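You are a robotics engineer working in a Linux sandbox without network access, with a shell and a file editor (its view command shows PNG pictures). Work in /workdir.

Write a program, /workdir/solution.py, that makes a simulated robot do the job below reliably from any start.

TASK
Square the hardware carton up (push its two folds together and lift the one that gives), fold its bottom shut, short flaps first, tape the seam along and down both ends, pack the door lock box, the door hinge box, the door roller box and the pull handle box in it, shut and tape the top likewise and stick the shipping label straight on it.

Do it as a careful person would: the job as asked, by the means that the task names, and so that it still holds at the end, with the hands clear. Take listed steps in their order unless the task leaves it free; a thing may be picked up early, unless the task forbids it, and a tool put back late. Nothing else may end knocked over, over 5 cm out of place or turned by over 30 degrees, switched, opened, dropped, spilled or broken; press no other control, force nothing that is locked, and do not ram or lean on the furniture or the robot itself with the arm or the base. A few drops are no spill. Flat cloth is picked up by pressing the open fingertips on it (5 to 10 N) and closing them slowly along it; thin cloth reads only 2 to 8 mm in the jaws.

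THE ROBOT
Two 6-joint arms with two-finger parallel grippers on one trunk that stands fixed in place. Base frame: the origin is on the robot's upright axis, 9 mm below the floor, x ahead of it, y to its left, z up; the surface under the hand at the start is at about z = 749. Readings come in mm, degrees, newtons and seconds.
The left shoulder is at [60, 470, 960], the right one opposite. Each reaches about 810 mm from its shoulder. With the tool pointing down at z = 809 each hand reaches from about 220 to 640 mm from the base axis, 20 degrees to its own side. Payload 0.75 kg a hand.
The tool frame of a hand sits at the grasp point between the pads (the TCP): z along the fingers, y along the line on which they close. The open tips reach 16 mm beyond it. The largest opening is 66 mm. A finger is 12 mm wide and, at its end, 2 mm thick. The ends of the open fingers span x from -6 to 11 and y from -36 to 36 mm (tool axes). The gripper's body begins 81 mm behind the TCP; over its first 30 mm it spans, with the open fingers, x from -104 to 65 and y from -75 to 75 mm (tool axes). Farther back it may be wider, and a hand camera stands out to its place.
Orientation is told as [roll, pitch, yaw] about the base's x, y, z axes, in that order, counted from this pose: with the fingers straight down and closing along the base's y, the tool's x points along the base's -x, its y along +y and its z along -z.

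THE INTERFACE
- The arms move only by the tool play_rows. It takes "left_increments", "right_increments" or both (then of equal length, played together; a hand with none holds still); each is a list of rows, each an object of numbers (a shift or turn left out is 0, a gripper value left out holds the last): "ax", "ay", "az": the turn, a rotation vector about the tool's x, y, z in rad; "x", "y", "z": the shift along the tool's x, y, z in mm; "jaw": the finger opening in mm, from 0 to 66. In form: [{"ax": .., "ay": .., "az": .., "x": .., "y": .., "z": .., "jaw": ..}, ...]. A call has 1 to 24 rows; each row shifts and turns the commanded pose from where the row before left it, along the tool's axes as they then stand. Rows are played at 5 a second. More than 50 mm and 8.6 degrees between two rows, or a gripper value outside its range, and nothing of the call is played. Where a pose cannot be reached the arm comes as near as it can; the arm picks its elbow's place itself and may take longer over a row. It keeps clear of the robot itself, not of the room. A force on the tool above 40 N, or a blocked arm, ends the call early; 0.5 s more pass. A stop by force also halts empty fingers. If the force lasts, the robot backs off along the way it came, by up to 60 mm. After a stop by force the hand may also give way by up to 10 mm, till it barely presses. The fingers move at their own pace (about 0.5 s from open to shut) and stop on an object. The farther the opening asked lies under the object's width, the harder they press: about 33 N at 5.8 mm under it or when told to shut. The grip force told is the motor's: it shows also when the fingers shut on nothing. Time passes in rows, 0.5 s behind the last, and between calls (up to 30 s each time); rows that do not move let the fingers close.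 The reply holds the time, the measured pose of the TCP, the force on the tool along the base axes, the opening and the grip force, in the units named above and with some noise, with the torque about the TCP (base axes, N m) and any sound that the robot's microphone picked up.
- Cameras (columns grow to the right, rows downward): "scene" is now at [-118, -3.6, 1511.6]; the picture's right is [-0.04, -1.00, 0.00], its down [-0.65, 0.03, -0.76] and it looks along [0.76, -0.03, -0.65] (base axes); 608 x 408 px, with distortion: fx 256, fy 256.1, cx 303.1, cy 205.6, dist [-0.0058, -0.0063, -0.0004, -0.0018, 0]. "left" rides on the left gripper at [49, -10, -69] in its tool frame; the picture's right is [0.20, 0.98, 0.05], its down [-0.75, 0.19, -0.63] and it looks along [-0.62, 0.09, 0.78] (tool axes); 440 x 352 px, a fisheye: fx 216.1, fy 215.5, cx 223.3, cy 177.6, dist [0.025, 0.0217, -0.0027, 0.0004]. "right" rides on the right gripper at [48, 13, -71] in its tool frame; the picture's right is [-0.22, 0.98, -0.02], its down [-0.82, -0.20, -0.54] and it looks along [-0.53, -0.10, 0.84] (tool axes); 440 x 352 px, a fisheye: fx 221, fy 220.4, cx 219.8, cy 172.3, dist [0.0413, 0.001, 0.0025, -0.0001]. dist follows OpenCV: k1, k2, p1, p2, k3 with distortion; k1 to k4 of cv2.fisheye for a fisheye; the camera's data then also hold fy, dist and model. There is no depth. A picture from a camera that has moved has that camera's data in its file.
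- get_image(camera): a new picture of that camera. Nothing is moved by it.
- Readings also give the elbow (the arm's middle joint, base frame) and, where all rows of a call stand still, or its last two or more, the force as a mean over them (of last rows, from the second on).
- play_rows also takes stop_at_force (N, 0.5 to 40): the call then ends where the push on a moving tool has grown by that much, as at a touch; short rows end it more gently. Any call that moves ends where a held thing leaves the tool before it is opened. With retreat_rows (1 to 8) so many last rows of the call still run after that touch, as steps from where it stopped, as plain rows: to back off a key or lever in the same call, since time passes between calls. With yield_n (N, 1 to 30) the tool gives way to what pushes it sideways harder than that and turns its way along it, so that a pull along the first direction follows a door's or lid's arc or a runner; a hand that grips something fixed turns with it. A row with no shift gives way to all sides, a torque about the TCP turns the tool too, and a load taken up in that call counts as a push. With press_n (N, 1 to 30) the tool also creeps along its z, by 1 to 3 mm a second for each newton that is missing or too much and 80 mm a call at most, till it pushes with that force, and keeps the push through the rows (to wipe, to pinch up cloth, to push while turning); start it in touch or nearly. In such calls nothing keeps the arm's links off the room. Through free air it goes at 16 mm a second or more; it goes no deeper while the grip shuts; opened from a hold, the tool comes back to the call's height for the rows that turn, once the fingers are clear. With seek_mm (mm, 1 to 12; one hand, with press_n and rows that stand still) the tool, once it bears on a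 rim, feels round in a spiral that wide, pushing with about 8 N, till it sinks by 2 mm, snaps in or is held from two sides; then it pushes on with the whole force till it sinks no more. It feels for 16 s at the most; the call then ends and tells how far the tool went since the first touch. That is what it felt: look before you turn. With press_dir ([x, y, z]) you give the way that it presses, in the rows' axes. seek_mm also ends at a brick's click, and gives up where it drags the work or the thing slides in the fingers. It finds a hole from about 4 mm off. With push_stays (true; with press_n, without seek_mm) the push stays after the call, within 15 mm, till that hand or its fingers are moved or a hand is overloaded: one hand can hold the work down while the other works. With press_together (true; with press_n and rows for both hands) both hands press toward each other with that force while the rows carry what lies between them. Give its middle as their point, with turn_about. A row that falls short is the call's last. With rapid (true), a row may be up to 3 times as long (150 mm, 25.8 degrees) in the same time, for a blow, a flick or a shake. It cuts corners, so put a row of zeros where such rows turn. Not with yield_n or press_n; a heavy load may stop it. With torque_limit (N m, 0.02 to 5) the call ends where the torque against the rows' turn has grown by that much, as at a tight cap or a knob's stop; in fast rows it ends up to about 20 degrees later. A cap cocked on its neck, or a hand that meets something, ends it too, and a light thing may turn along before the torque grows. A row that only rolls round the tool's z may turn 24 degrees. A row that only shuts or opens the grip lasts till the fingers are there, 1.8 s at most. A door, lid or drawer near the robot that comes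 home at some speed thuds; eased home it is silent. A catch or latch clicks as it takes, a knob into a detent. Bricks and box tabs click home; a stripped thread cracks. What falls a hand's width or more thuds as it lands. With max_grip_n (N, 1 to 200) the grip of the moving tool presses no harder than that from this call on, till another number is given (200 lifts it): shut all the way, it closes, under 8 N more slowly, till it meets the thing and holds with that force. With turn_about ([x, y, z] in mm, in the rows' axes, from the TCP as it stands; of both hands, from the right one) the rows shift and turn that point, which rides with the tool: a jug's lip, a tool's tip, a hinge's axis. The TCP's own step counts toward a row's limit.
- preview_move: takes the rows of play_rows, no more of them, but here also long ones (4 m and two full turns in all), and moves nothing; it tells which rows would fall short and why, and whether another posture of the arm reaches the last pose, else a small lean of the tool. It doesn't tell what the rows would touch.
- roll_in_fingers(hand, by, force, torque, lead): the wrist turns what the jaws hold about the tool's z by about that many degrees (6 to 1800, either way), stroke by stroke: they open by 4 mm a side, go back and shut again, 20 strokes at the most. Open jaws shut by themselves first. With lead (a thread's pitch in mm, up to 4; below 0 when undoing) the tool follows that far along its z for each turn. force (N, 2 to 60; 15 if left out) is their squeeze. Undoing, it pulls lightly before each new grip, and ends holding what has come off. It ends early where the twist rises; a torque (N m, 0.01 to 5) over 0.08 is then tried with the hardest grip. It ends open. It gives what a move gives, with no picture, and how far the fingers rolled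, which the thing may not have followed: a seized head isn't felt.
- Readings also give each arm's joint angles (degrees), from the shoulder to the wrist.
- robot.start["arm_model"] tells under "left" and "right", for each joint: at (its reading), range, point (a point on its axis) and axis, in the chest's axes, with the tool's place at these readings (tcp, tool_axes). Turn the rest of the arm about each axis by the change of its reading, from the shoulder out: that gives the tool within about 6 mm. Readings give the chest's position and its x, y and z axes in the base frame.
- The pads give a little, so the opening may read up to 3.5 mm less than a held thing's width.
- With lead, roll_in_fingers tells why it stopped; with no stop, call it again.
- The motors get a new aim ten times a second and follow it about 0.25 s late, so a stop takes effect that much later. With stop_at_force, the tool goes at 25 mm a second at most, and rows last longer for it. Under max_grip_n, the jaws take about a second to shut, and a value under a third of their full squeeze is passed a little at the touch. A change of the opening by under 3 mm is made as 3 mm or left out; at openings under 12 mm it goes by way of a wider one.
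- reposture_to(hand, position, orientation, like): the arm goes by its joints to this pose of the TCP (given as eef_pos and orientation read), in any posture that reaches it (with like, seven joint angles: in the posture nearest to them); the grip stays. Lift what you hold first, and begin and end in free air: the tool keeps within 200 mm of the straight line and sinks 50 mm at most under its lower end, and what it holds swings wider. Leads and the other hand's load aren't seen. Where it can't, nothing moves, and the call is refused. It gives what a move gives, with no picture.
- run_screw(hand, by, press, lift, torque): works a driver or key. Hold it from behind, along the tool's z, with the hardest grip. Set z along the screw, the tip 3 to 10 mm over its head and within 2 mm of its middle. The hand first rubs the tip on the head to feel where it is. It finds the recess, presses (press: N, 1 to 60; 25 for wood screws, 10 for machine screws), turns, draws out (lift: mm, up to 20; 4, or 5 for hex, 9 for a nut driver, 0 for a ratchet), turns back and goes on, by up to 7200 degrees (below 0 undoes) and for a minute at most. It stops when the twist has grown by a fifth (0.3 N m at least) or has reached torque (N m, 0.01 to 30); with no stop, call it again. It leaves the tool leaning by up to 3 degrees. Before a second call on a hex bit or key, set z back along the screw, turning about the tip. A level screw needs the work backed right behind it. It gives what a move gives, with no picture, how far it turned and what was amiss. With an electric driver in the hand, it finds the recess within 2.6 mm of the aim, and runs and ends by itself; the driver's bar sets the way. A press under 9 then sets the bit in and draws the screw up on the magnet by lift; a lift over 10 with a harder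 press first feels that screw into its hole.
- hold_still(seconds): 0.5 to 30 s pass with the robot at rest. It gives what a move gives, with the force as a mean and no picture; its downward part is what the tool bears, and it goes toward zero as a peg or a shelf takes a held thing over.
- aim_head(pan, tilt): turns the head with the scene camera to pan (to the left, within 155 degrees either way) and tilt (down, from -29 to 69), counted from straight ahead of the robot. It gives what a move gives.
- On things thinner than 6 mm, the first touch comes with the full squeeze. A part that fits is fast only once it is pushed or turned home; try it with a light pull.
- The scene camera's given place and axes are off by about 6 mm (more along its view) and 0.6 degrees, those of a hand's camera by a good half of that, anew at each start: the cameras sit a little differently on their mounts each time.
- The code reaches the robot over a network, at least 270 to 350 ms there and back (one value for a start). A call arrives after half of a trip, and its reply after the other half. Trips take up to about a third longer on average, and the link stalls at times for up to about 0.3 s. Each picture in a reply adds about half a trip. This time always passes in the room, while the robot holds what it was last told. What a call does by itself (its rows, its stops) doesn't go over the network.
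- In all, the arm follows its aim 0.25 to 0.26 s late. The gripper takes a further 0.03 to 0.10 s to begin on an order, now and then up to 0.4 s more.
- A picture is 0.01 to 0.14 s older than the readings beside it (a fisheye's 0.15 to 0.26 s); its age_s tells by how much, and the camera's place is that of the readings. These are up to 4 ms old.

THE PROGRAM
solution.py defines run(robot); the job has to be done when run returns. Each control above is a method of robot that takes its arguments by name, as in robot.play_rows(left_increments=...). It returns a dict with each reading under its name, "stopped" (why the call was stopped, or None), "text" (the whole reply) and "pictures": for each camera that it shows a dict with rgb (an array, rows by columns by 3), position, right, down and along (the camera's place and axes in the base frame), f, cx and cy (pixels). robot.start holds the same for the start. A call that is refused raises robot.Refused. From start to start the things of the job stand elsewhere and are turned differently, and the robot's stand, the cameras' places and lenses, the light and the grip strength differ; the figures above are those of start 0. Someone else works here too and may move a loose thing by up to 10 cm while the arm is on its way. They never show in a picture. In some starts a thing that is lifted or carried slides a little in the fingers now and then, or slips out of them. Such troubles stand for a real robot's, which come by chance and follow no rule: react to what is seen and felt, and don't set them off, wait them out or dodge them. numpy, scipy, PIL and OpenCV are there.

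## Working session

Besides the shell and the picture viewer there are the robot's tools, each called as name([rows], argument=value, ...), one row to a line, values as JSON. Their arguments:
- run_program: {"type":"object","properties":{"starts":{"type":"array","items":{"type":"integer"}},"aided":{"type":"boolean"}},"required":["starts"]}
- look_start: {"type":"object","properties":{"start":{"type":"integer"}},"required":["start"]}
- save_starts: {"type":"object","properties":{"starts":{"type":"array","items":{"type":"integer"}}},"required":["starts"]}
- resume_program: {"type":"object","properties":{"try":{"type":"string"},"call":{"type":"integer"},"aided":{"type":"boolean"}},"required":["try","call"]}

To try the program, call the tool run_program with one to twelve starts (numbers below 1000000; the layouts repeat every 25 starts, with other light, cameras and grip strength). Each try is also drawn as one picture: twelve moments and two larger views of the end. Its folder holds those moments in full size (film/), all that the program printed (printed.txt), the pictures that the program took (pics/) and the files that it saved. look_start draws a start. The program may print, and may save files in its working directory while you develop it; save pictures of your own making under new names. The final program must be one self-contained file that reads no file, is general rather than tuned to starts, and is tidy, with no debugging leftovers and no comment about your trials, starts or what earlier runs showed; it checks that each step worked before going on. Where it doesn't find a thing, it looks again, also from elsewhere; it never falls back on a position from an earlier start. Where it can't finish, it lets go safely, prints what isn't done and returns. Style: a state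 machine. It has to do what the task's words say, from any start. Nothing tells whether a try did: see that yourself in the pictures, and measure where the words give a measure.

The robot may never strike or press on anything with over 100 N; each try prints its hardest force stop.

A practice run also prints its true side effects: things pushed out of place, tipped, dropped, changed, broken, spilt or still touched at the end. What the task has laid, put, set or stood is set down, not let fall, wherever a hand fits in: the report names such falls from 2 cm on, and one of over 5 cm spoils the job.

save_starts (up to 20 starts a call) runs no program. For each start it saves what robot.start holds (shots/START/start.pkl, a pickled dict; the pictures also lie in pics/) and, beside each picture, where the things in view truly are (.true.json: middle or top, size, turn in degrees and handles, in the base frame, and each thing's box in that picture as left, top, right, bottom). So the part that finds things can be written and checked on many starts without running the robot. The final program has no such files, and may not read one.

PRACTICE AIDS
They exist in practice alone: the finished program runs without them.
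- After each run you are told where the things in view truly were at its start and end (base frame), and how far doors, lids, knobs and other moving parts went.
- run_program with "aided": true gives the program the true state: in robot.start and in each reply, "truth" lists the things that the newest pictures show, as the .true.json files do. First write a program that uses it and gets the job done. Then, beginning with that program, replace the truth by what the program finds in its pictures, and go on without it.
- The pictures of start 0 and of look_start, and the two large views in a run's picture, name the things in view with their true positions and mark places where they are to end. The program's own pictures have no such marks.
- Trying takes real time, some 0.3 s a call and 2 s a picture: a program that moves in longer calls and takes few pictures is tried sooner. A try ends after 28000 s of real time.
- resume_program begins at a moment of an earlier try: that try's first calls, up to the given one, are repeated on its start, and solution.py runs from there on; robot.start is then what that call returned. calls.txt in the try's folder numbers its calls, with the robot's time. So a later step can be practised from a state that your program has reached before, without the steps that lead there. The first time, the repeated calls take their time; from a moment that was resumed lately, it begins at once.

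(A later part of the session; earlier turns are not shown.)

```bash
cd /workdir && ls dev && cat dev/st1.py && cat dev/kin.py | head -80
```

```text
an1.py
cal0.py
camlib.py
dry.py
e1.py
e2.py
e3.py
e4.py
e5.py
e6.py
fitk.py
fitk2.py
fitk3.py
fitk4.py
fitk5.py
kin.py
last.sh
lay.py
lib0.py
lib1.py
lib2.py
mk.sh
mont.py
off.py
orth.py
p1.py
p2.py
st1.py
st2.py
t1.py
t2.py
t3.py
truepose.py
def square(b):
    b.call('aim_head',pan=0,tilt=50)
    b.repost('left',V(330,300,950),aim(0,60,90)); b.repost('right',V(350,-200,950),aim(0,90))
    c,yaw,X,Y=cfr(b)
    R=rot([1,0,0],-2.5)@aim(yaw+90,80)
    b.play([{'right':tip(c+X*75+UP*40,R),'left':(None,None,0)},{'right':tip(c+X*75+UP*11,R,F=-UP*4),'speed':40},{'right':tip(V(505,-70,761),R,F=-UP*5),'speed':60}]); b.carton()
    c,yaw,X,Y=cfr(b)
    RR=aim(yaw+180,65,90); RL=aim(yaw+90,45,90)
    b.play([{'right':tip(V(500,-70,820),R)},{'right':pad(c+X*275+UP*50,RR)},{'left':tip(c+X*25-Y*145+UP*40,RL)}],quiet=True)
    b.play([{'left':tip(c+X*25-Y*145+UP*3,RL)},{'left':tip(c+X*25-Y*112+UP*3,RL)},{'left':tip(c+X*25-Y*112,RL,F=-UP*12),'n':4}],speed=40); b.carton()
    def arc(a,r=143,out=0): return {'right':pad(c+X*(105+r*cs(a)+out)+UP*(r*sn(a)),aim(yaw+180,65-max(0,a-90)*.4,90),-X*4*max(0,cs(a))*(out==0))}
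    b.play([{'right':pad(c+X*275+UP*2,RR)},{'right':pad(c+X*252+UP*2,RR,-X*4),'speed':30}]+[arc(a) for a in (5,10,20,30,45,60,75,90,105,120,135)],speed=90); b.carton()
    b.wait(8); b.play([arc(120,148),arc(105,155),arc(90,165),arc(75,200)]); clog(b)
    b.play([{'left':tip(c+X*25-Y*150+UP*30,RL)},{'left':tip(c-X*170-Y*150+UP*150,RL),'right':(V(420,-250,1000),None)}]); clog(b)
def quarter(b,c1,sg=-1):
    c,C=cpose(b); X=C[:,0]; Y=np.cross(UP,X); d=unit(UP+sg*Y); d1=rot(X,90*sg)@d
    s0=[squeeze(c+UP*80,X,d,50),squeeze(c,X,d,25),{**squeeze(c,X,d),'speed':40},{**squeeze(c,X,d,F=6),'n':3}]; st=[]
    for t in np.linspace(0,1,7):
        p=c+(c1-c)*t; p[2]=750+(c[2]-750)*cs(90*t)+(c1[2]-750)*sn(90*t)+15; st.append(squeeze(p,X,rot(X,sg*90*t)@d,F=6))
    b.start(s0+st); b.play(s0); clog(b); b.pic('scene')
    b.play(st); clog(b); b.pic('scene')
    b.play([squeeze(c1,X,d1,F=6)],speed=30); clog(b)
    b.play([{**squeeze(c1,X,d1),'n':3},{**squeeze(c1,X,d1,30),'speed':50},squeeze(c1+UP*80,X,d1,70)]); clog(b); b.pic('scene')
def standup(b,c1,yaw1):
    c,C=cpose(b); X,Y,N=C.T; yaw=heading(X); H='left'
    g=V(0,-105,77); Q=frame([1,1,0],x=[1,-1,0])
    def hold(c,C,out=0,jaw=None,Q=Q): return {H:(c+C@(g-Q[:,2]*out),C@Q,jaw)}
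    best=None
    for Q in (Q,Q@Rz(180)):
        s0=[hold(c,C,70,40,Q),{**hold(c,C,0,40,Q),'speed':60},{**hold(c,C,0,0,Q),'n':4}]; st=[]
        for t in np.linspace(0,1,8)[1:]:
            p=c+(c1-c)*t; p[2]=750+78.5*cs(90*t)+126.5*sn(90*t)+8; C1=Rz((yaw1-yaw)*t)@rot(X,-90*t)@C; st.append(hold(p,C1,Q=Q))
        m=ease(H,[s[H] for s in s0+st])[0]; log('ease',m)
        if best is None or m>best[0]: best=(m,s0,st,Q)
    m,s0,st,Q=best
    b.start(s0+st); b.play(s0); clog(b); b.pic('scene',H)
    b.play(st[:4]); clog(b); b.play(st[4:]); clog(b); b.pic('scene')
    b.play([hold(c1,C1,Q=Q)],speed=30); clog(b)
    b.play([{**hold(c1,C1,0,40,Q),'n':3},hold(c1+UP*30,C1,60,Q=Q)]); clog(b)
def wall(b):
    for k in ('left wall','right wall'):
        if k in b.seen: return b.truth[k]['now']
    return 180-b.truth['back wall']['now']
def standing(b):
    if type(b.r).__name__=='Fake' and hasattr(b,'plan'): return mk(*b.plan)
    c,C=cpose(b); yaw=heading(C[:,0]); a=wall(b); return c+C[:,0]*76.8*cs(a)-C[:,2]*76.8*(1-sn(a)),yaw,hd(yaw),hd(yaw+90)
def finger(p,R,toward,jaw,F=None):
    """the pad that faces `toward` has its tip at p"""
    return tip(p+np.sign(R[:,1]@toward)*jaw/2*R[:,1],R,jaw,F)
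def shorts(b,top=112):
    c,yaw,X,Y=standing(b)
    def at(a,r=58,out=0,up=0,f=1):
        o={}
        for h,s in (('left',1),('right',-1)):
            n=s*X*cs(a)-UP*sn(a); p=c-s*X*(107+out-r*sn(a))+UP*(47+r*cs(a)+up)-n*2
            o[h]=finger(p,aim(yaw+90-90*s,np.interp(a,[30,90],[52,62]),90),s*X,np.interp(a,[30,80],[60,8]),n*2.5*f*min(1,a/15))
        return o
    s0=[at(0,out=40,up=30),at(0,out=18)]; st=[at(a) for a in (0,15,30,45,60,75,90,top)]
    b.start(s0+st); b.play(s0,quiet=True); b.play(st[:4],speed=50); clog(b); b.play(st[4:7],speed=50); clog(b); b.play(st[7:],speed=50); clog(b); b.pic('scene'); b.wait(4)
    b.play([at(90,f=0),at(80,up=30,f=0),at(60,up=70,out=20,f=0)],speed=80); clog(b); b.pic('scene')
def longs(b):
    c,yaw,X,Y=standing(b)
    def at(a,r=52,out=0,up=0,f=1):
        o={}
        for h,s in (('left',1),('right',-1)):
            n=-s*Y*cs(a)-UP*sn(a); p=c+s*Y*(77+out-r*sn(a))+UP*(50.5+r*cs(a)+up-(7 if s<0 else 0))-n*3
            o[h]=tip(p,aim(yaw+90-90*s-20,50,180),0,n*f*np.interp(a,[0,15,90],[0,5,9]))
        return o
    s0=[at(0,out=35,up=45),at(0,out=35)]; st=[at(a) for a in (0,15,30,45,60,75,90)]
    b.start(s0+st); b.play(s0[:1],quiet=True); b.play(s0[1:],quiet=True); b.play(st[:3],speed=50); clog(b); b.play(st[3:5],speed=50); clog(b); b.play(st[5:],speed=50); clog(b); b.pic('scene'); b.wait(8)
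    b.play([at(60,f=0),at(40,f=0),at(40,up=50,f=0)],speed=80); clog(b); b.pic('scene')
def holddown(b,x=-20):
    c,yaw,X,Y=standing(b); R=aim(yaw,50,180); p=c+X*x+UP*52
    b.play([{'right':(b.cmd['right'][0]+X*150,None)},{'left':tip(p+UP*70,R,66)},{'left':tip(p+UP*33,R,66)},{'left':tip(p+UP*15,R,50,-UP*10),'speed':30},{'left':tip(p,R,40,-UP*20),'speed':30}]); clog(b); b.pic('scene','left')
def ghold(phi,flip=1,gx=-49): return V(gx,-17,0)-ROLLER,frame([sn(phi),0,-cs(phi)],x=-flip*V(cs(phi),0,sn(phi)))
def gat(c,G,hold,jaw=None,F=None):
    if F is not None: F=np.r_[F,np.cross(-G@hold[0]/1000,F)]
    return (c+G@hold[0],G@hold[1],jaw,F)
def takegun(b,phi=36):
    H='right'; t=b.truth['red tape gun']; G=Rz(t['yaw']); c=V(*t['centre'])+G@ROLLER; hold=ghold(phi)
    s=[{H:gat(c+UP*120+G[:,0]*40,G,hold,60)},{H:gat(c+UP*60-G[:,0]*30,G,hold,60)},{H:gat(c-UP*2,G,hold,60),'speed':50},{H:gat(c-UP*2,G,hold,0),'n':5}]
    b.start(s); b.play(s[:1]); b.pic(H); b.play(s[1:]); gun(b)
    b.load[H]=(4.3,hold[1].T@(V(25,0,0)-ROLLER-hold[0]))
    b.play([{H:gat(c+UP*200,G,hold)}],speed=80); gun(b); p,R=gunhold(b); log('hold',p+ROLLER,R[:,2]*10)
def seam(u,r=12.5,hx=108.6,hz=52.3):
    """roller centre (X,z) and inward normal at path length u from the right edge"""
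    q=r*math.pi/2
    if u<=0: return hx+r,hz+u,0
    if u<q: a=90*u/q; return hx+r*cs(a),hz+r*sn(a),a
    if u<=q+2*hx: return hx-(u-q),hz+r,90
    if u<2*q+2*hx: a=90+90*(u-q-2*hx)/q; return -hx+r*cs(a),hz+r*sn(a),a
    return -hx-r,hz-(u-2*q-2*hx),180
def roll(cart,hold,u,beta,out=0,F=0,y=0):
    c,yaw,X,Y=cart; x,z,a=seam(u); n=-X*cs(a)+UP*sn(a)
    return gat(c-X*x+UP*z+n*out+Y*y,gframe(yaw-90,beta),hold,None,-n*F)
def glog(b,cart):
    c,yaw,X,Y=cart; r,G=gunpose(b); d=r-c
    print(f"  R{'' if 'red tape gun' in b.seen else '?'} {d@X:.0f},{d@Y:.0f},{d[2]:.0f} b{math.degrees(math.asin(G[:,0]@X)):.0f} side{math.degrees(math.asin(G[2,2])):.0f} steer{math.degrees(math.asin(G[:,2]@X)):.0f}",file=LOG,end=''); news(b)
import math, time, pickle, json
import numpy as np, cv2
from scipy.spatial.transform import Rotation as Rot
np.set_printoptions(precision=1,suppress=True,linewidth=200)
R0=np.diag([-1.,1.,-1.])
UP=np.array([0,0,1.])
def V(*a): return np.array(a,float)
def unit(v): v=np.asarray(v,float); return v/np.linalg.norm(v)
def cs(a): return math.cos(math.radians(a))
def sn(a): return math.sin(math.radians(a))
def expm(v): return cv2.Rodrigues(np.asarray(v,float))[0]
def logm(R): return Rot.from_matrix(R).as_rotvec()
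def rot(axis,deg): return expm(unit(axis)*math.radians(deg))
def Rz(a): c,s=cs(a),sn(a); return np.array([[c,-s,0],[s,c,0],[0,0,1]])
def Ry(a): c,s=cs(a),sn(a); return np.array([[c,0,s],[0,1,0],[-s,0,c]])
def hd(deg): return V(cs(deg),sn(deg),0)
def heading(v): return math.degrees(math.atan2(v[1],v[0]))
def wrap(a): return (a+180)%360-180
def rpy(r,p,y): return Rot.from_euler('xyz',[r,p,y],degrees=True).as_matrix()@R0
def frame(z,x=None,y=None):
    z=unit(z)
    if x is not None:
        x=np.asarray(x,float); x=unit(x-z*(x@z)); return np.c_[x,np.cross(z,x),z]
    y=np.asarray(y,float); y=unit(y-z*(y@z)); return np.c_[np.cross(y,z),y,z]
def aim(heading,down,roll=0): return Rz(heading)@Ry(down-90)@R0@Rz(roll)
SH={'left':V(60,470,960),'right':V(60,-470,960)}
SG={'left':V(-1,1,1,-1,1,-1),'right':np.ones(6)}
QLO=V(-175,-104,2,-175,-105,-175); QHI=V(175,70,178,175,126,175)
L1=math.hypot(59.55,300); A1=math.degrees(math.atan2(59.55,300)); L2=300.; L3=199.75
def fk(h,q):
    q=q*SG[h]
    Ru=Rz(q[0])@Ry(q[1]); Rf=Ru@Ry(q[2]); R=Rf@Rz(q[3])@Ry(q[4])@Rz(q[5])
    return SH[h]+Ru@V(59.55,0,300)+Rf[:,2]*L2+R[:,2]*L3,R
def iks(h,p,R):
    w=p-R[:,2]*L3-SH[h]; r=math.hypot(w[0],w[1]); d=math.hypot(r,w[2])
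    if d>L1+L2-0.5 or d<60: return []
    q0=heading(w); b=math.degrees(math.acos((d*d-L1*L1-L2*L2)/(2*L1*L2)))
    a=math.degrees(math.atan2(r,w[2])-math.atan2(L2*sn(b),L1+L2*cs(b)))
    q1=a-A1;q2=b+A1
    M=(Rz(q0)@Ry(q1+q2)).T@R
    q4=math.degrees(math.acos(max(-1,min(1,M[2,2])))); q3=heading(M[:,2]); q5=math.degrees(math.atan2(M[2,1],-M[2,0]))
    return [wrap(q)*SG[h] for q in (V(q0,q1,q2,q3,q4,q5),V(q0,q1,q2,q3+180,-q4,q5+180))]
def ikn(h,p,R,near):
    s=[near+wrap(q-near) for q in iks(h,p,R)]
    return min(s,key=lambda q:abs(q-near).sum()) if s else None
KP=np.radians(V(43,265,227,78,37,10.4))   # Nm per degree
SAG=V(0,.1,.11,.45,.22,0); FRIC=V(.27,.64,.55,.2,.17,.36)
def chain(h,q):
    q=q*SG[h]
    Rw=Rz(q[0]); Ru=Rw@Ry(q[1]); e=SH[h]+Ru@V(59.55,0,300)
    Rf=Ru@Ry(q[2]); w=e+Rf[:,2]*L2; Rr=Rf@Rz(q[3]); Rp=Rr@Ry(q[4]); R=Rp@Rz(q[5])
    ax=np.array([UP,Rw[:,1],Rw[:,1],Rf[:,2],Rr[:,1],R[:,2]])*SG[h][:,None]; pt=np.array([SH[h],SH[h],e,w,w,w])
    ms=[(1,.7986,SH[h]+Ru@V(20.7,0,226.5)),(2,.7926,e+Rf@V(0,0,105.7)),(3,.3222,e+Rr@V(0,6.8,251.3)),(4,.4148,w+Rp@V(-10.6,0,46.7)),(5,.846,w+R@V(-18.2,0,110))]
    tau=np.zeros(6)
    for k,m,c in ms: d=(c-pt[:k+1])/1000; tau[:k+1]+=9.81*m*(ax[:k+1,1]*d[:,0]-ax[:k+1,0]*d[:,1])
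    return np.r_[np.cross(ax,(w+R[:,2]*L3-pt)/1000).T,ax.T],tau
def margin(q): return min((q-QLO).min(),(QHI-q).min(),(q[2]-28)*.7,abs(q[4])-6)
def between(a,b,t): return a[0]+(b[0]-a[0])*t,a[1]@expm(logm(a[1].T@b[1])*t)
def ease(h,poses,q=None):
    """least margin (degrees) along the path, and the best starting posture"""
    dense=[poses[0][:2]]
    for a,b in zip(poses,poses[1:]):
        n=1+int(max(np.linalg.norm(a[0]-b[0])/40,np.linalg.norm(logm(a[1].T@b[1]))/.2))
        dense+=[between(a,b,(i+1)/n) for i in range(n)]
    best=(-999,None)
    for q0 in ([q] if q is not None else iks(h,*dense[0])):
        m=99; qq=q0
        for p,R in dense:
            qq=ikn(h,p,R,qq)
            if qq is None: m=-99; break
            m=min(m,margin(qq))
        if m>best[0]: best=(m,q0)
    return best
def tip(p,R,jaw=None,F=None): return (p-16*R[:,2],R,jaw,F)
def pad(p,R,F=None): return tip(p+np.sign(R[2,1])*33*R[:,1],R,66,F)
def squeeze(c,X,d,out=0,F=0,tau=38):
    return {h:tip(c-s*X*(108.5+4+out),frame(s*X*cs(tau)-d*sn(tau),x=-d),66,s*X*F) for h,s in (('left',1),('right',-1))}
ROLLER=V(141,-50,0)
def gframe(h,beta):
    t=hd(h+90); gx=-UP*cs(beta)-t*sn(beta); gz=-hd(h); return np.c_[gx,np.cross(gz,gx),gz]
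```

```bash
cd /workdir && cat dev/st2.py
```

```text
def mk(c,yaw): return c,yaw,hd(yaw),hd(yaw+90)
def p_shorts(cart,a,r=46,out=0,up=0,f=1):
    c,yaw,X,Y=cart; o={}
    for h,s in (('left',1),('right',-1)):
        n=s*X*cs(a)-UP*sn(a); p=c-s*X*(107+out-r*sn(a))+UP*(47+r*cs(a)+up)-n*2
        o[h]=finger(p,aim(yaw+90-90*s,np.interp(a,[30,90,120],[52,62,72]),90),s*X,np.interp(a,[40,80],[60,0]),n*f*np.interp(a,[0,15,120],[0,3,8]))
    return o
def p_strut(cart,up,F=0):
    c,yaw,X,Y=cart; return tip(c-Y*30+UP*(48+up),aim(yaw+90,78,180),66,-UP*F)
def p_far(cart,a,r=55,out=0,up=0,f=1,x=55):
    c,yaw,X,Y=cart; n=-Y*cs(a)-UP*sn(a); p=c+X*x+Y*(77+out-r*sn(a))+UP*(50.5+r*cs(a)+up)-n*2
    return finger(p,aim(yaw+180-10,40,0),-Y,np.interp(a,[45,80],[50,10]),n*f*np.interp(a,[0,15,90],[0,4,9]))
def p_near(cart,a,r=55,out=0,up=0,f=1,x=-30,roll=90):
    c,yaw,X,Y=cart; n=Y*cs(a)-UP*sn(a); p=c+X*x-Y*(77+out-r*sn(a))+UP*(50.5+r*cs(a)+up)-n*2
    return tip(p,aim(yaw+75,35,roll),0,n*f*np.interp(a,[0,15,90],[0,4,9]))
def p_hold(cart,y=15,x=25,F=20,pitch=28,roll=90,up=0):
    c,yaw,X,Y=cart; return tip(c+X*x+Y*y+UP*(53+up),aim(yaw+82,pitch,roll),0,-UP*F)

def shorts2(b,hold=20):
    C=standing(b); s0=[p_shorts(C,0,out=40,up=45),p_shorts(C,0,out=18)]; st=[p_shorts(C,a) for a in range(0,106,15)]
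    b.start(s0+st); b.play(s0,quiet=True); b.play(st,speed=50); clog(b); b.wait(hold)
    b.play([p_shorts(C,90,f=0),p_shorts(C,80,up=30,f=0),p_shorts(C,60,up=90,out=50,f=0)],speed=80); clog(b)
def longs2(b):
    C=standing(b); c,yaw,X,Y=C; L,R='left','right'
    s0=[{R:p_far(C,0,out=20,up=50),L:p_strut(C,100)},{R:p_far(C,0,out=20),L:p_strut(C,25)},{L:p_strut(C,-12,5),'speed':40}]; st=[{R:p_far(C,a)} for a in range(0,91,15)]
    b.start(s0+st); b.play(s0); clog(b); b.pic('scene',L)
    b.play(st[:3],speed=40); clog(b); b.play(st[3:5],speed=40); clog(b); b.pic('scene')
    b.play([st[5],{**st[6],L:p_strut(C,20)},{L:p_strut(C,100),'speed':150}],speed=40); clog(b)
    s0=[{L:p_near(C,0,out=25,up=60)},{L:p_near(C,0,out=25)}]; st=[{L:p_near(C,a)} for a in range(0,91,15)]
    b.start(s0+st); b.play(s0,quiet=True); b.play(st,speed=40); clog(b); b.pic('scene')
    b.play([{L:p_hold(C,15,0)}],speed=30); clog(b)
    b.play([{R:p_far(C,90,up=20,f=0)},{R:p_far(C,90,up=100,x=200,f=0),'speed':150}],speed=40); clog(b); b.pic('scene',L,R)
def standup(b,c1,yaw1):
    c,C=cpose(b); X,Y,N=C.T; yaw=heading(X); H='left'; b.plan=(c1,yaw1)
    def plan(al,sw):
        g=V(-al*.3,-107,77); Q=frame([sn(al),cs(al),0],x=[-cs(al),sn(al),0])
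        def hold(c,C,out=0,jaw=None): return {H:(c+C@(g-Q[:,2]*out),C@Q,jaw)}
        s0=[hold(c,C,70,40),{**hold(c,C,0,40),'speed':60},{**hold(c,C,0,0),'n':4}]; st=[]
        for t in np.linspace(0,1,8)[1:]:
            p=c+(c1-c)*t; p[2]=750+78.5*cs(90*t)+126.5*sn(90*t)+8; C1=Rz((yaw1-yaw)*t+sw*sn(180*t))@rot(X,-90*t)@C; st.append(hold(p,C1))
        return ease(H,[s[H] for s in s0+st])[0],s0,st+[{**hold(c1,C1),'speed':30}],[{**hold(c1,C1,0,40),'n':3},hold(c1+UP*30,C1,60)]
    m,s0,st,s1=max((plan(al,sw) for al in (30,45) for sw in (-20,0,20)),key=lambda p:p[0])
    b.start(s0+st); b.play(s0); clog(b); b.play(st); clog(b); b.play(s1); clog(b)
def p_strut(cart,up,F=0):
    c,yaw,X,Y=cart; return finger(c-X*50+Y*15+UP*(49+up)+X*max(0,up-25),aim(yaw+170,63,-90),X,66,-UP*F)
def p_near(cart,a,up=0,F=0,over=22,x=-78):
    c,yaw,X,Y=cart; p=np.interp(a,[0,50,90],[12,26,30]); R=aim(yaw+75,p,-90); e=c+X*x-Y*(77-76*sn(a))+UP*(51.5+76*cs(a)+up)
    return tip(e+over*(hd(yaw+75)*cs(p-23)-UP*sn(p-23))+UP*2,R,0,-UP*F)
def p_far(cart,a,r=52,out=0,up=0,f=1,x=50):
    c,yaw,X,Y=cart; n=-Y*cs(a)-UP*sn(a); p=c+X*x+Y*(77+out-r*sn(a))+UP*(50.5+r*cs(a)+up-7)-n*3
    return tip(p,aim(yaw+165,50,-90),0,n*f*np.interp(a,[0,15,90],[0,5,9]))
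def p_hold(cart,y=15,x=25,F=20,pitch=30,up=0):
    c,yaw,X,Y=cart; return tip(c+X*x+Y*y+UP*(53+up),aim(yaw+82,pitch,-90),0,-UP*F)
def longs2(b):
    C=standing(b); c,yaw,X,Y=C; L,R='left','right'
    s0=[{L:p_near(C,0,up=25,over=-40),R:p_strut(C,70)},{R:p_strut(C,25)},{R:p_strut(C,-12,5),'speed':40}]; st=[{L:p_near(C,0,up=12)}]+[{L:p_near(C,a,F=7)} for a in (3,15,30,45,55)]
    en=[{R:p_strut(C,70)},{L:p_near(C,70,F=8,over=10)},{L:p_near(C,90,F=12,over=0)},{L:p_hold(C,-18,-30,15)}]
    b.start(s0+st+en); b.play(s0); clog(b); b.pic('scene',R)
    b.play(st[:3],speed=40); clog(b); b.play(st[3:],speed=40); clog(b); b.pic('scene',L)
    b.play(en,speed=50); clog(b); C=standing(b)
    s0=[{R:p_far(C,0,out=30,up=50)},{R:p_far(C,0,out=30)}]; st=[{R:p_far(C,a)} for a in range(0,91,15)]
    b.start(s0+st); b.play(s0,quiet=True); b.play(st[:4],speed=40); clog(b); b.play(st[4:],speed=40); clog(b); b.pic('scene')
    b.play([{L:p_hold(C,-18,-30,8,up=4)},{L:p_hold(C,15,-20,8,up=4)},{L:p_hold(C,15,-20)}],speed=30); clog(b)
    b.play([{R:p_far(C,90,up=20,f=0)},{R:p_far(C,90,up=100,x=200,f=0),'speed':150},{L:p_hold(C,15,20)}],speed=40); clog(b); b.pic('scene',L,R)
def p_edge(cart,s,a,up=0,F=0,over=20,x=-78,dh=75):
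    c,yaw,X,Y=cart; p=np.interp(a,[0,50,90],[12,24,28] if s<0 else [36,30,27]); R=aim(yaw+dh,p,-90); e=c+X*x+s*Y*(77-76*sn(a))+UP*(51.5+76*cs(a)+up)
    return tip(e+over*(hd(yaw+dh)*cs(p-23)-UP*sn(p-23))+UP*2,R,0,-UP*F)
def longs2(b,skip=False):
    C=standing(b); c,yaw,X,Y=C; L,R='left','right'; N=lambda a,**k:{L:p_edge(C,-1,a,**k)}
    s0=[{**N(0,up=25,over=-40),R:p_strut(C,70)},{R:p_strut(C,25)},{R:p_strut(C,-12,5),'speed':40}]; st=[N(0,up=12)]+[N(a,F=7) for a in (3,15,30,45,55)]
    en=[{R:p_strut(C,110),'speed':120},N(70,F=8),N(88,F=10),N(70),N(50),N(50,up=50)]
    b.start(s0+st+en); b.play(s0); clog(b)
    b.play(st,speed=50); clog(b); b.play(en,speed=60); clog(b); b.pic('scene')
    C=standing(b); Fa=lambda a,**k:{L:p_edge(C,1,a,x=20,dh=85,**k)}
    s0=[Fa(0,up=25),Fa(0,up=10)]; st=[Fa(a,F=7) for a in (3,15,30,45,55)]+[Fa(70,F=14),Fa(90,F=22)]
    b.play(s0); b.play(st[:5],speed=50); clog(b); b.play(st[5:],speed=40); clog(b); b.pic('scene',L,R)
def p_strut(cart,up,F=0):
    c,yaw,X,Y=cart; return finger(c-X*48+Y*45+UP*(49+up)+X*max(0,up-25),aim(yaw+175,60,90),X,66,-UP*F)
def p_edge(cart,a,up=0,F=0,over=16,x=-8,dh=82,side=0):
    c,yaw,X,Y=cart; p=np.interp(a,[0,50,90],[12,22,25]); R=aim(yaw+dh,p,-90); e=c+X*x-Y*(77-76*sn(a))+UP*(51.5+76*cs(a)+up)
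    return tip(e+over*(hd(yaw+dh)*cs(p-20)-UP*sn(p-20))+UP*2,R,0,Y*side-UP*F)
def p_far(cart,a,r=52,out=0,up=0,f=1,x=-14):
    c,yaw,X,Y=cart; n=-Y*cs(a)-UP*sn(a); p=c+X*x+Y*(77+out-r*sn(a))+UP*(50.5+r*cs(a)+up-7)-n*6
    return tip(p,aim(yaw+175,42,-90),0,n*f*np.interp(a,[0,15,90],[0,4,9])-UP*2*f*(a>0))
def longs2(b):
    C=standing(b); c,yaw,X,Y=C; L,R='left','right'; N=lambda a,**k:{L:p_edge(C,a,**k)}; Fa=lambda a,**k:{R:p_far(C,a,**k)}
    s0=[{**N(0,up=25,over=-40),R:p_strut(C,70)},{R:p_strut(C,25)},{R:p_strut(C,-10,5),'speed':40}]; st=[N(0,up=12)]+[N(a,F=7,side=1) for a in (3,15,30,45,52)]
    en=[{R:p_strut(C,110),'speed':120},N(65,F=6,side=2)]
    b.start(s0+st+en); b.play(s0); clog(b)
    b.play(st,speed=50); clog(b); b.pic('scene'); b.play(en,speed=40); clog(b)
    s0=[Fa(0,out=25,up=55),Fa(0,out=25)]; st=[Fa(0)]+[{**Fa(a),**N(65,F=6,side=4)} for a in (15,30,45,50)]
    b.start(s0+st); b.play(s0,quiet=True); b.play(st,speed=40); clog(b); b.pic('scene')
    b.play([{**Fa(55),**N(45,F=3,side=2)},Fa(70),Fa(80),Fa(90)],speed=40); clog(b)
    b.play([N(60,F=5),N(75,F=7),N(90,F=12),{**N(90,F=22),**Fa(90,f=0),'n':3}],speed=40); clog(b)
    b.play([Fa(90,up=20,f=0),{**Fa(90,up=100,x=200,f=0),'speed':150}],speed=40); clog(b); b.pic('scene',L,R)
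def p_shorts(cart,a,r=46,out=0,up=0,f=1,hands=('left','right')):
    c,yaw,X,Y=cart; o={}
    for h,s in (('left',1),('right',-1)):
        n=s*X*cs(a)-UP*sn(a); p=c-s*X*(107+out-r*sn(a))+UP*(47+r*cs(a)+up)-n*2
        if h in hands: o[h]=finger(p,aim(yaw+90-90*s,np.interp(a,[30,90,120],[52,62,72]),90*s),s*X,np.interp(a,[40,80],[60,0]),n*f*np.interp(a,[0,15,120],[0,3,8]))
    return o
def close(b):
    C=standing(b); L,R='left','right'; S=lambda a,**k:p_shorts(C,a,**k)
    s0=[S(0,out=40,up=45),S(0,out=18)]; st=[S(a) for a in range(0,121,15)]+[S(124,f=1.5)]
    b.start(s0+st); b.play(s0,quiet=True); b.play(st,speed=50); clog(b); b.wait(8)
    b.play([S(110,f=.5),S(95,f=.3),S(80,up=30,f=0,hands=[L]),S(60,up=90,out=50,f=0,hands=[L])],speed=80); clog(b)
    b.C0=C=standing(b); N=lambda a,**k:{L:p_edge(C,a,**k)}; Fa=lambda a,**k:{R:p_far(C,a,**k)}
    s0=[N(0,up=25,over=-40),N(0,up=12)]; st=[N(a,F=7,side=1) for a in (3,15,30,45)]
    en=[{R:(b.cmd[R][0]+UP*100+C[2]*40,None),'speed':120},N(55,F=6,side=2),N(65,F=6,side=2)]
    b.start(s0+st); b.play(s0,quiet=True)
    b.play(st[:3],speed=40); clog(b); b.play(st[3:],speed=40); clog(b); b.pic('scene'); b.play(en,speed=40); clog(b)
    farflap(b)
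def farflap(b,C0=None):
    C=standing(b); C0=C0 or b.C0; L,R='left','right'; N=lambda a,**k:{L:p_edge(C0,a,**k)}; Fa=lambda a,**k:{R:p_far(C,a,**k)}
    s0=[Fa(0,out=25,up=55),Fa(0,out=25)]; st=[Fa(0)]+[{**Fa(a),**N(65,F=6,side=4)} for a in (15,30,45,50)]
    b.start(s0+st); b.play(s0,quiet=True); b.play(st,speed=40); clog(b); b.pic('scene')
    b.play([{**Fa(55),**N(45,F=3,side=2)},Fa(70),Fa(80),Fa(90)],speed=40); clog(b)
    b.play([N(60,F=5),N(75,F=7),N(90,F=12),{**N(90,F=22),**Fa(90,f=0),'n':3}],speed=40); clog(b)
    b.play([Fa(90,up=20,f=0),{**Fa(90,up=100,x=200,f=0),'speed':150}],speed=40); clog(b); b.pic('scene',L,R)
def p_far(cart,a,up=0,F=0,over=22,x=60,dh=118,side=0):
    c,yaw,X,Y=cart; p=np.interp(a,[0,50,90],[34,34,34]); R=aim(yaw+dh,p,90); e=c+X*x+Y*(77-76*sn(a))+UP*(51.5+76*cs(a)+up-7)
    return tip(e+over*(hd(yaw+dh)*cs(p-20)-UP*sn(p-20))+UP*2,R,0,-Y*side-UP*F)
def longs3(b):
    L,R='left','right'; C0=standing(b); N=lambda a,**k:{L:p_edge(C0,a,x=-32,dh=65,**k)}
    s0=[N(0,up=25,over=-40),N(0,up=12)]; st=[N(a,F=7,side=1) for a in (3,15,30,45)]
    en=[{R:(b.cmd[R][0]+UP*130+C0[2]*70,None),'speed':120},N(60,F=6),N(75,F=6),N(90,F=12)]
    b.start(s0+st); b.play(s0,quiet=True)
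    b.play(st,speed=40); clog(b); b.play(en,speed=40); clog(b)
    C=standing(b); Fa=lambda a,**k:{R:p_far(C,a,**k)}
    s0=[Fa(0,up=70,x=120),Fa(0,up=35),Fa(0,up=12)]; st=[Fa(a,F=7,side=1) for a in (3,15,30,45,50)]
    b.start(s0+st); b.play(s0,quiet=True); b.play(st,speed=40); clog(b); b.pic('scene')
    b.play([N(75),N(55),N(45,up=15),N(45,up=25,over=-30)],speed=60); clog(b)
    b.play([Fa(60,F=7),Fa(75,F=10),Fa(90,F=18)],speed=40); clog(b); b.pic(L)
    C=standing(b); Hd=lambda **k:{L:p_edge(C,90,x=-32,dh=65,**k)}
    b.play([Hd(up=50),Hd(up=15),Hd(F=8)],speed=50); clog(b); p,Q=b.cmd[R]
    b.play([{**Hd(F=20),R:(p,Q),'n':3},{R:(p+UP*20,Q)},{R:(p+UP*100,Q),'speed':150}],speed=40); clog(b); b.pic('scene',L,R)

def takegun(b,gx=-90):
    H='right'; t=b.truth['red tape gun']; G=Rz(t['yaw']); c=V(*t['centre'])+G@ROLLER; hold=ghold(0,1,gx)
    s=[{H:gat(c+UP*120,G,hold,60)},{H:gat(c-UP*6,G,hold,60),'speed':70},{H:gat(c-UP*6,G,hold,0),'n':5}]
    b.start(s); b.play(s[:1]); b.pic(H); b.play(s[1:]); gun(b); p,R=b.cmd[H]
    b.load[H]=(2.5,V(0,0,0)); b.play([{H:(p+UP*130,R)}],speed=80); gun(b); b.pic(H)
    b.load[H]=(4.3,V(0,0,115)); b.play([{H:(p+UP*260,R)}],speed=80); gun(b); b.pic(H,'scene'); ghlog(b)
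def ghlog(b):
    p,R=gunhold(b); log('hold','red tape gun' in b.seen,p+ROLLER,'phi',round(math.degrees(math.atan2(R[0,2],-R[2,2]))),'side',round(math.degrees(math.asin(R[1,2]))))
```

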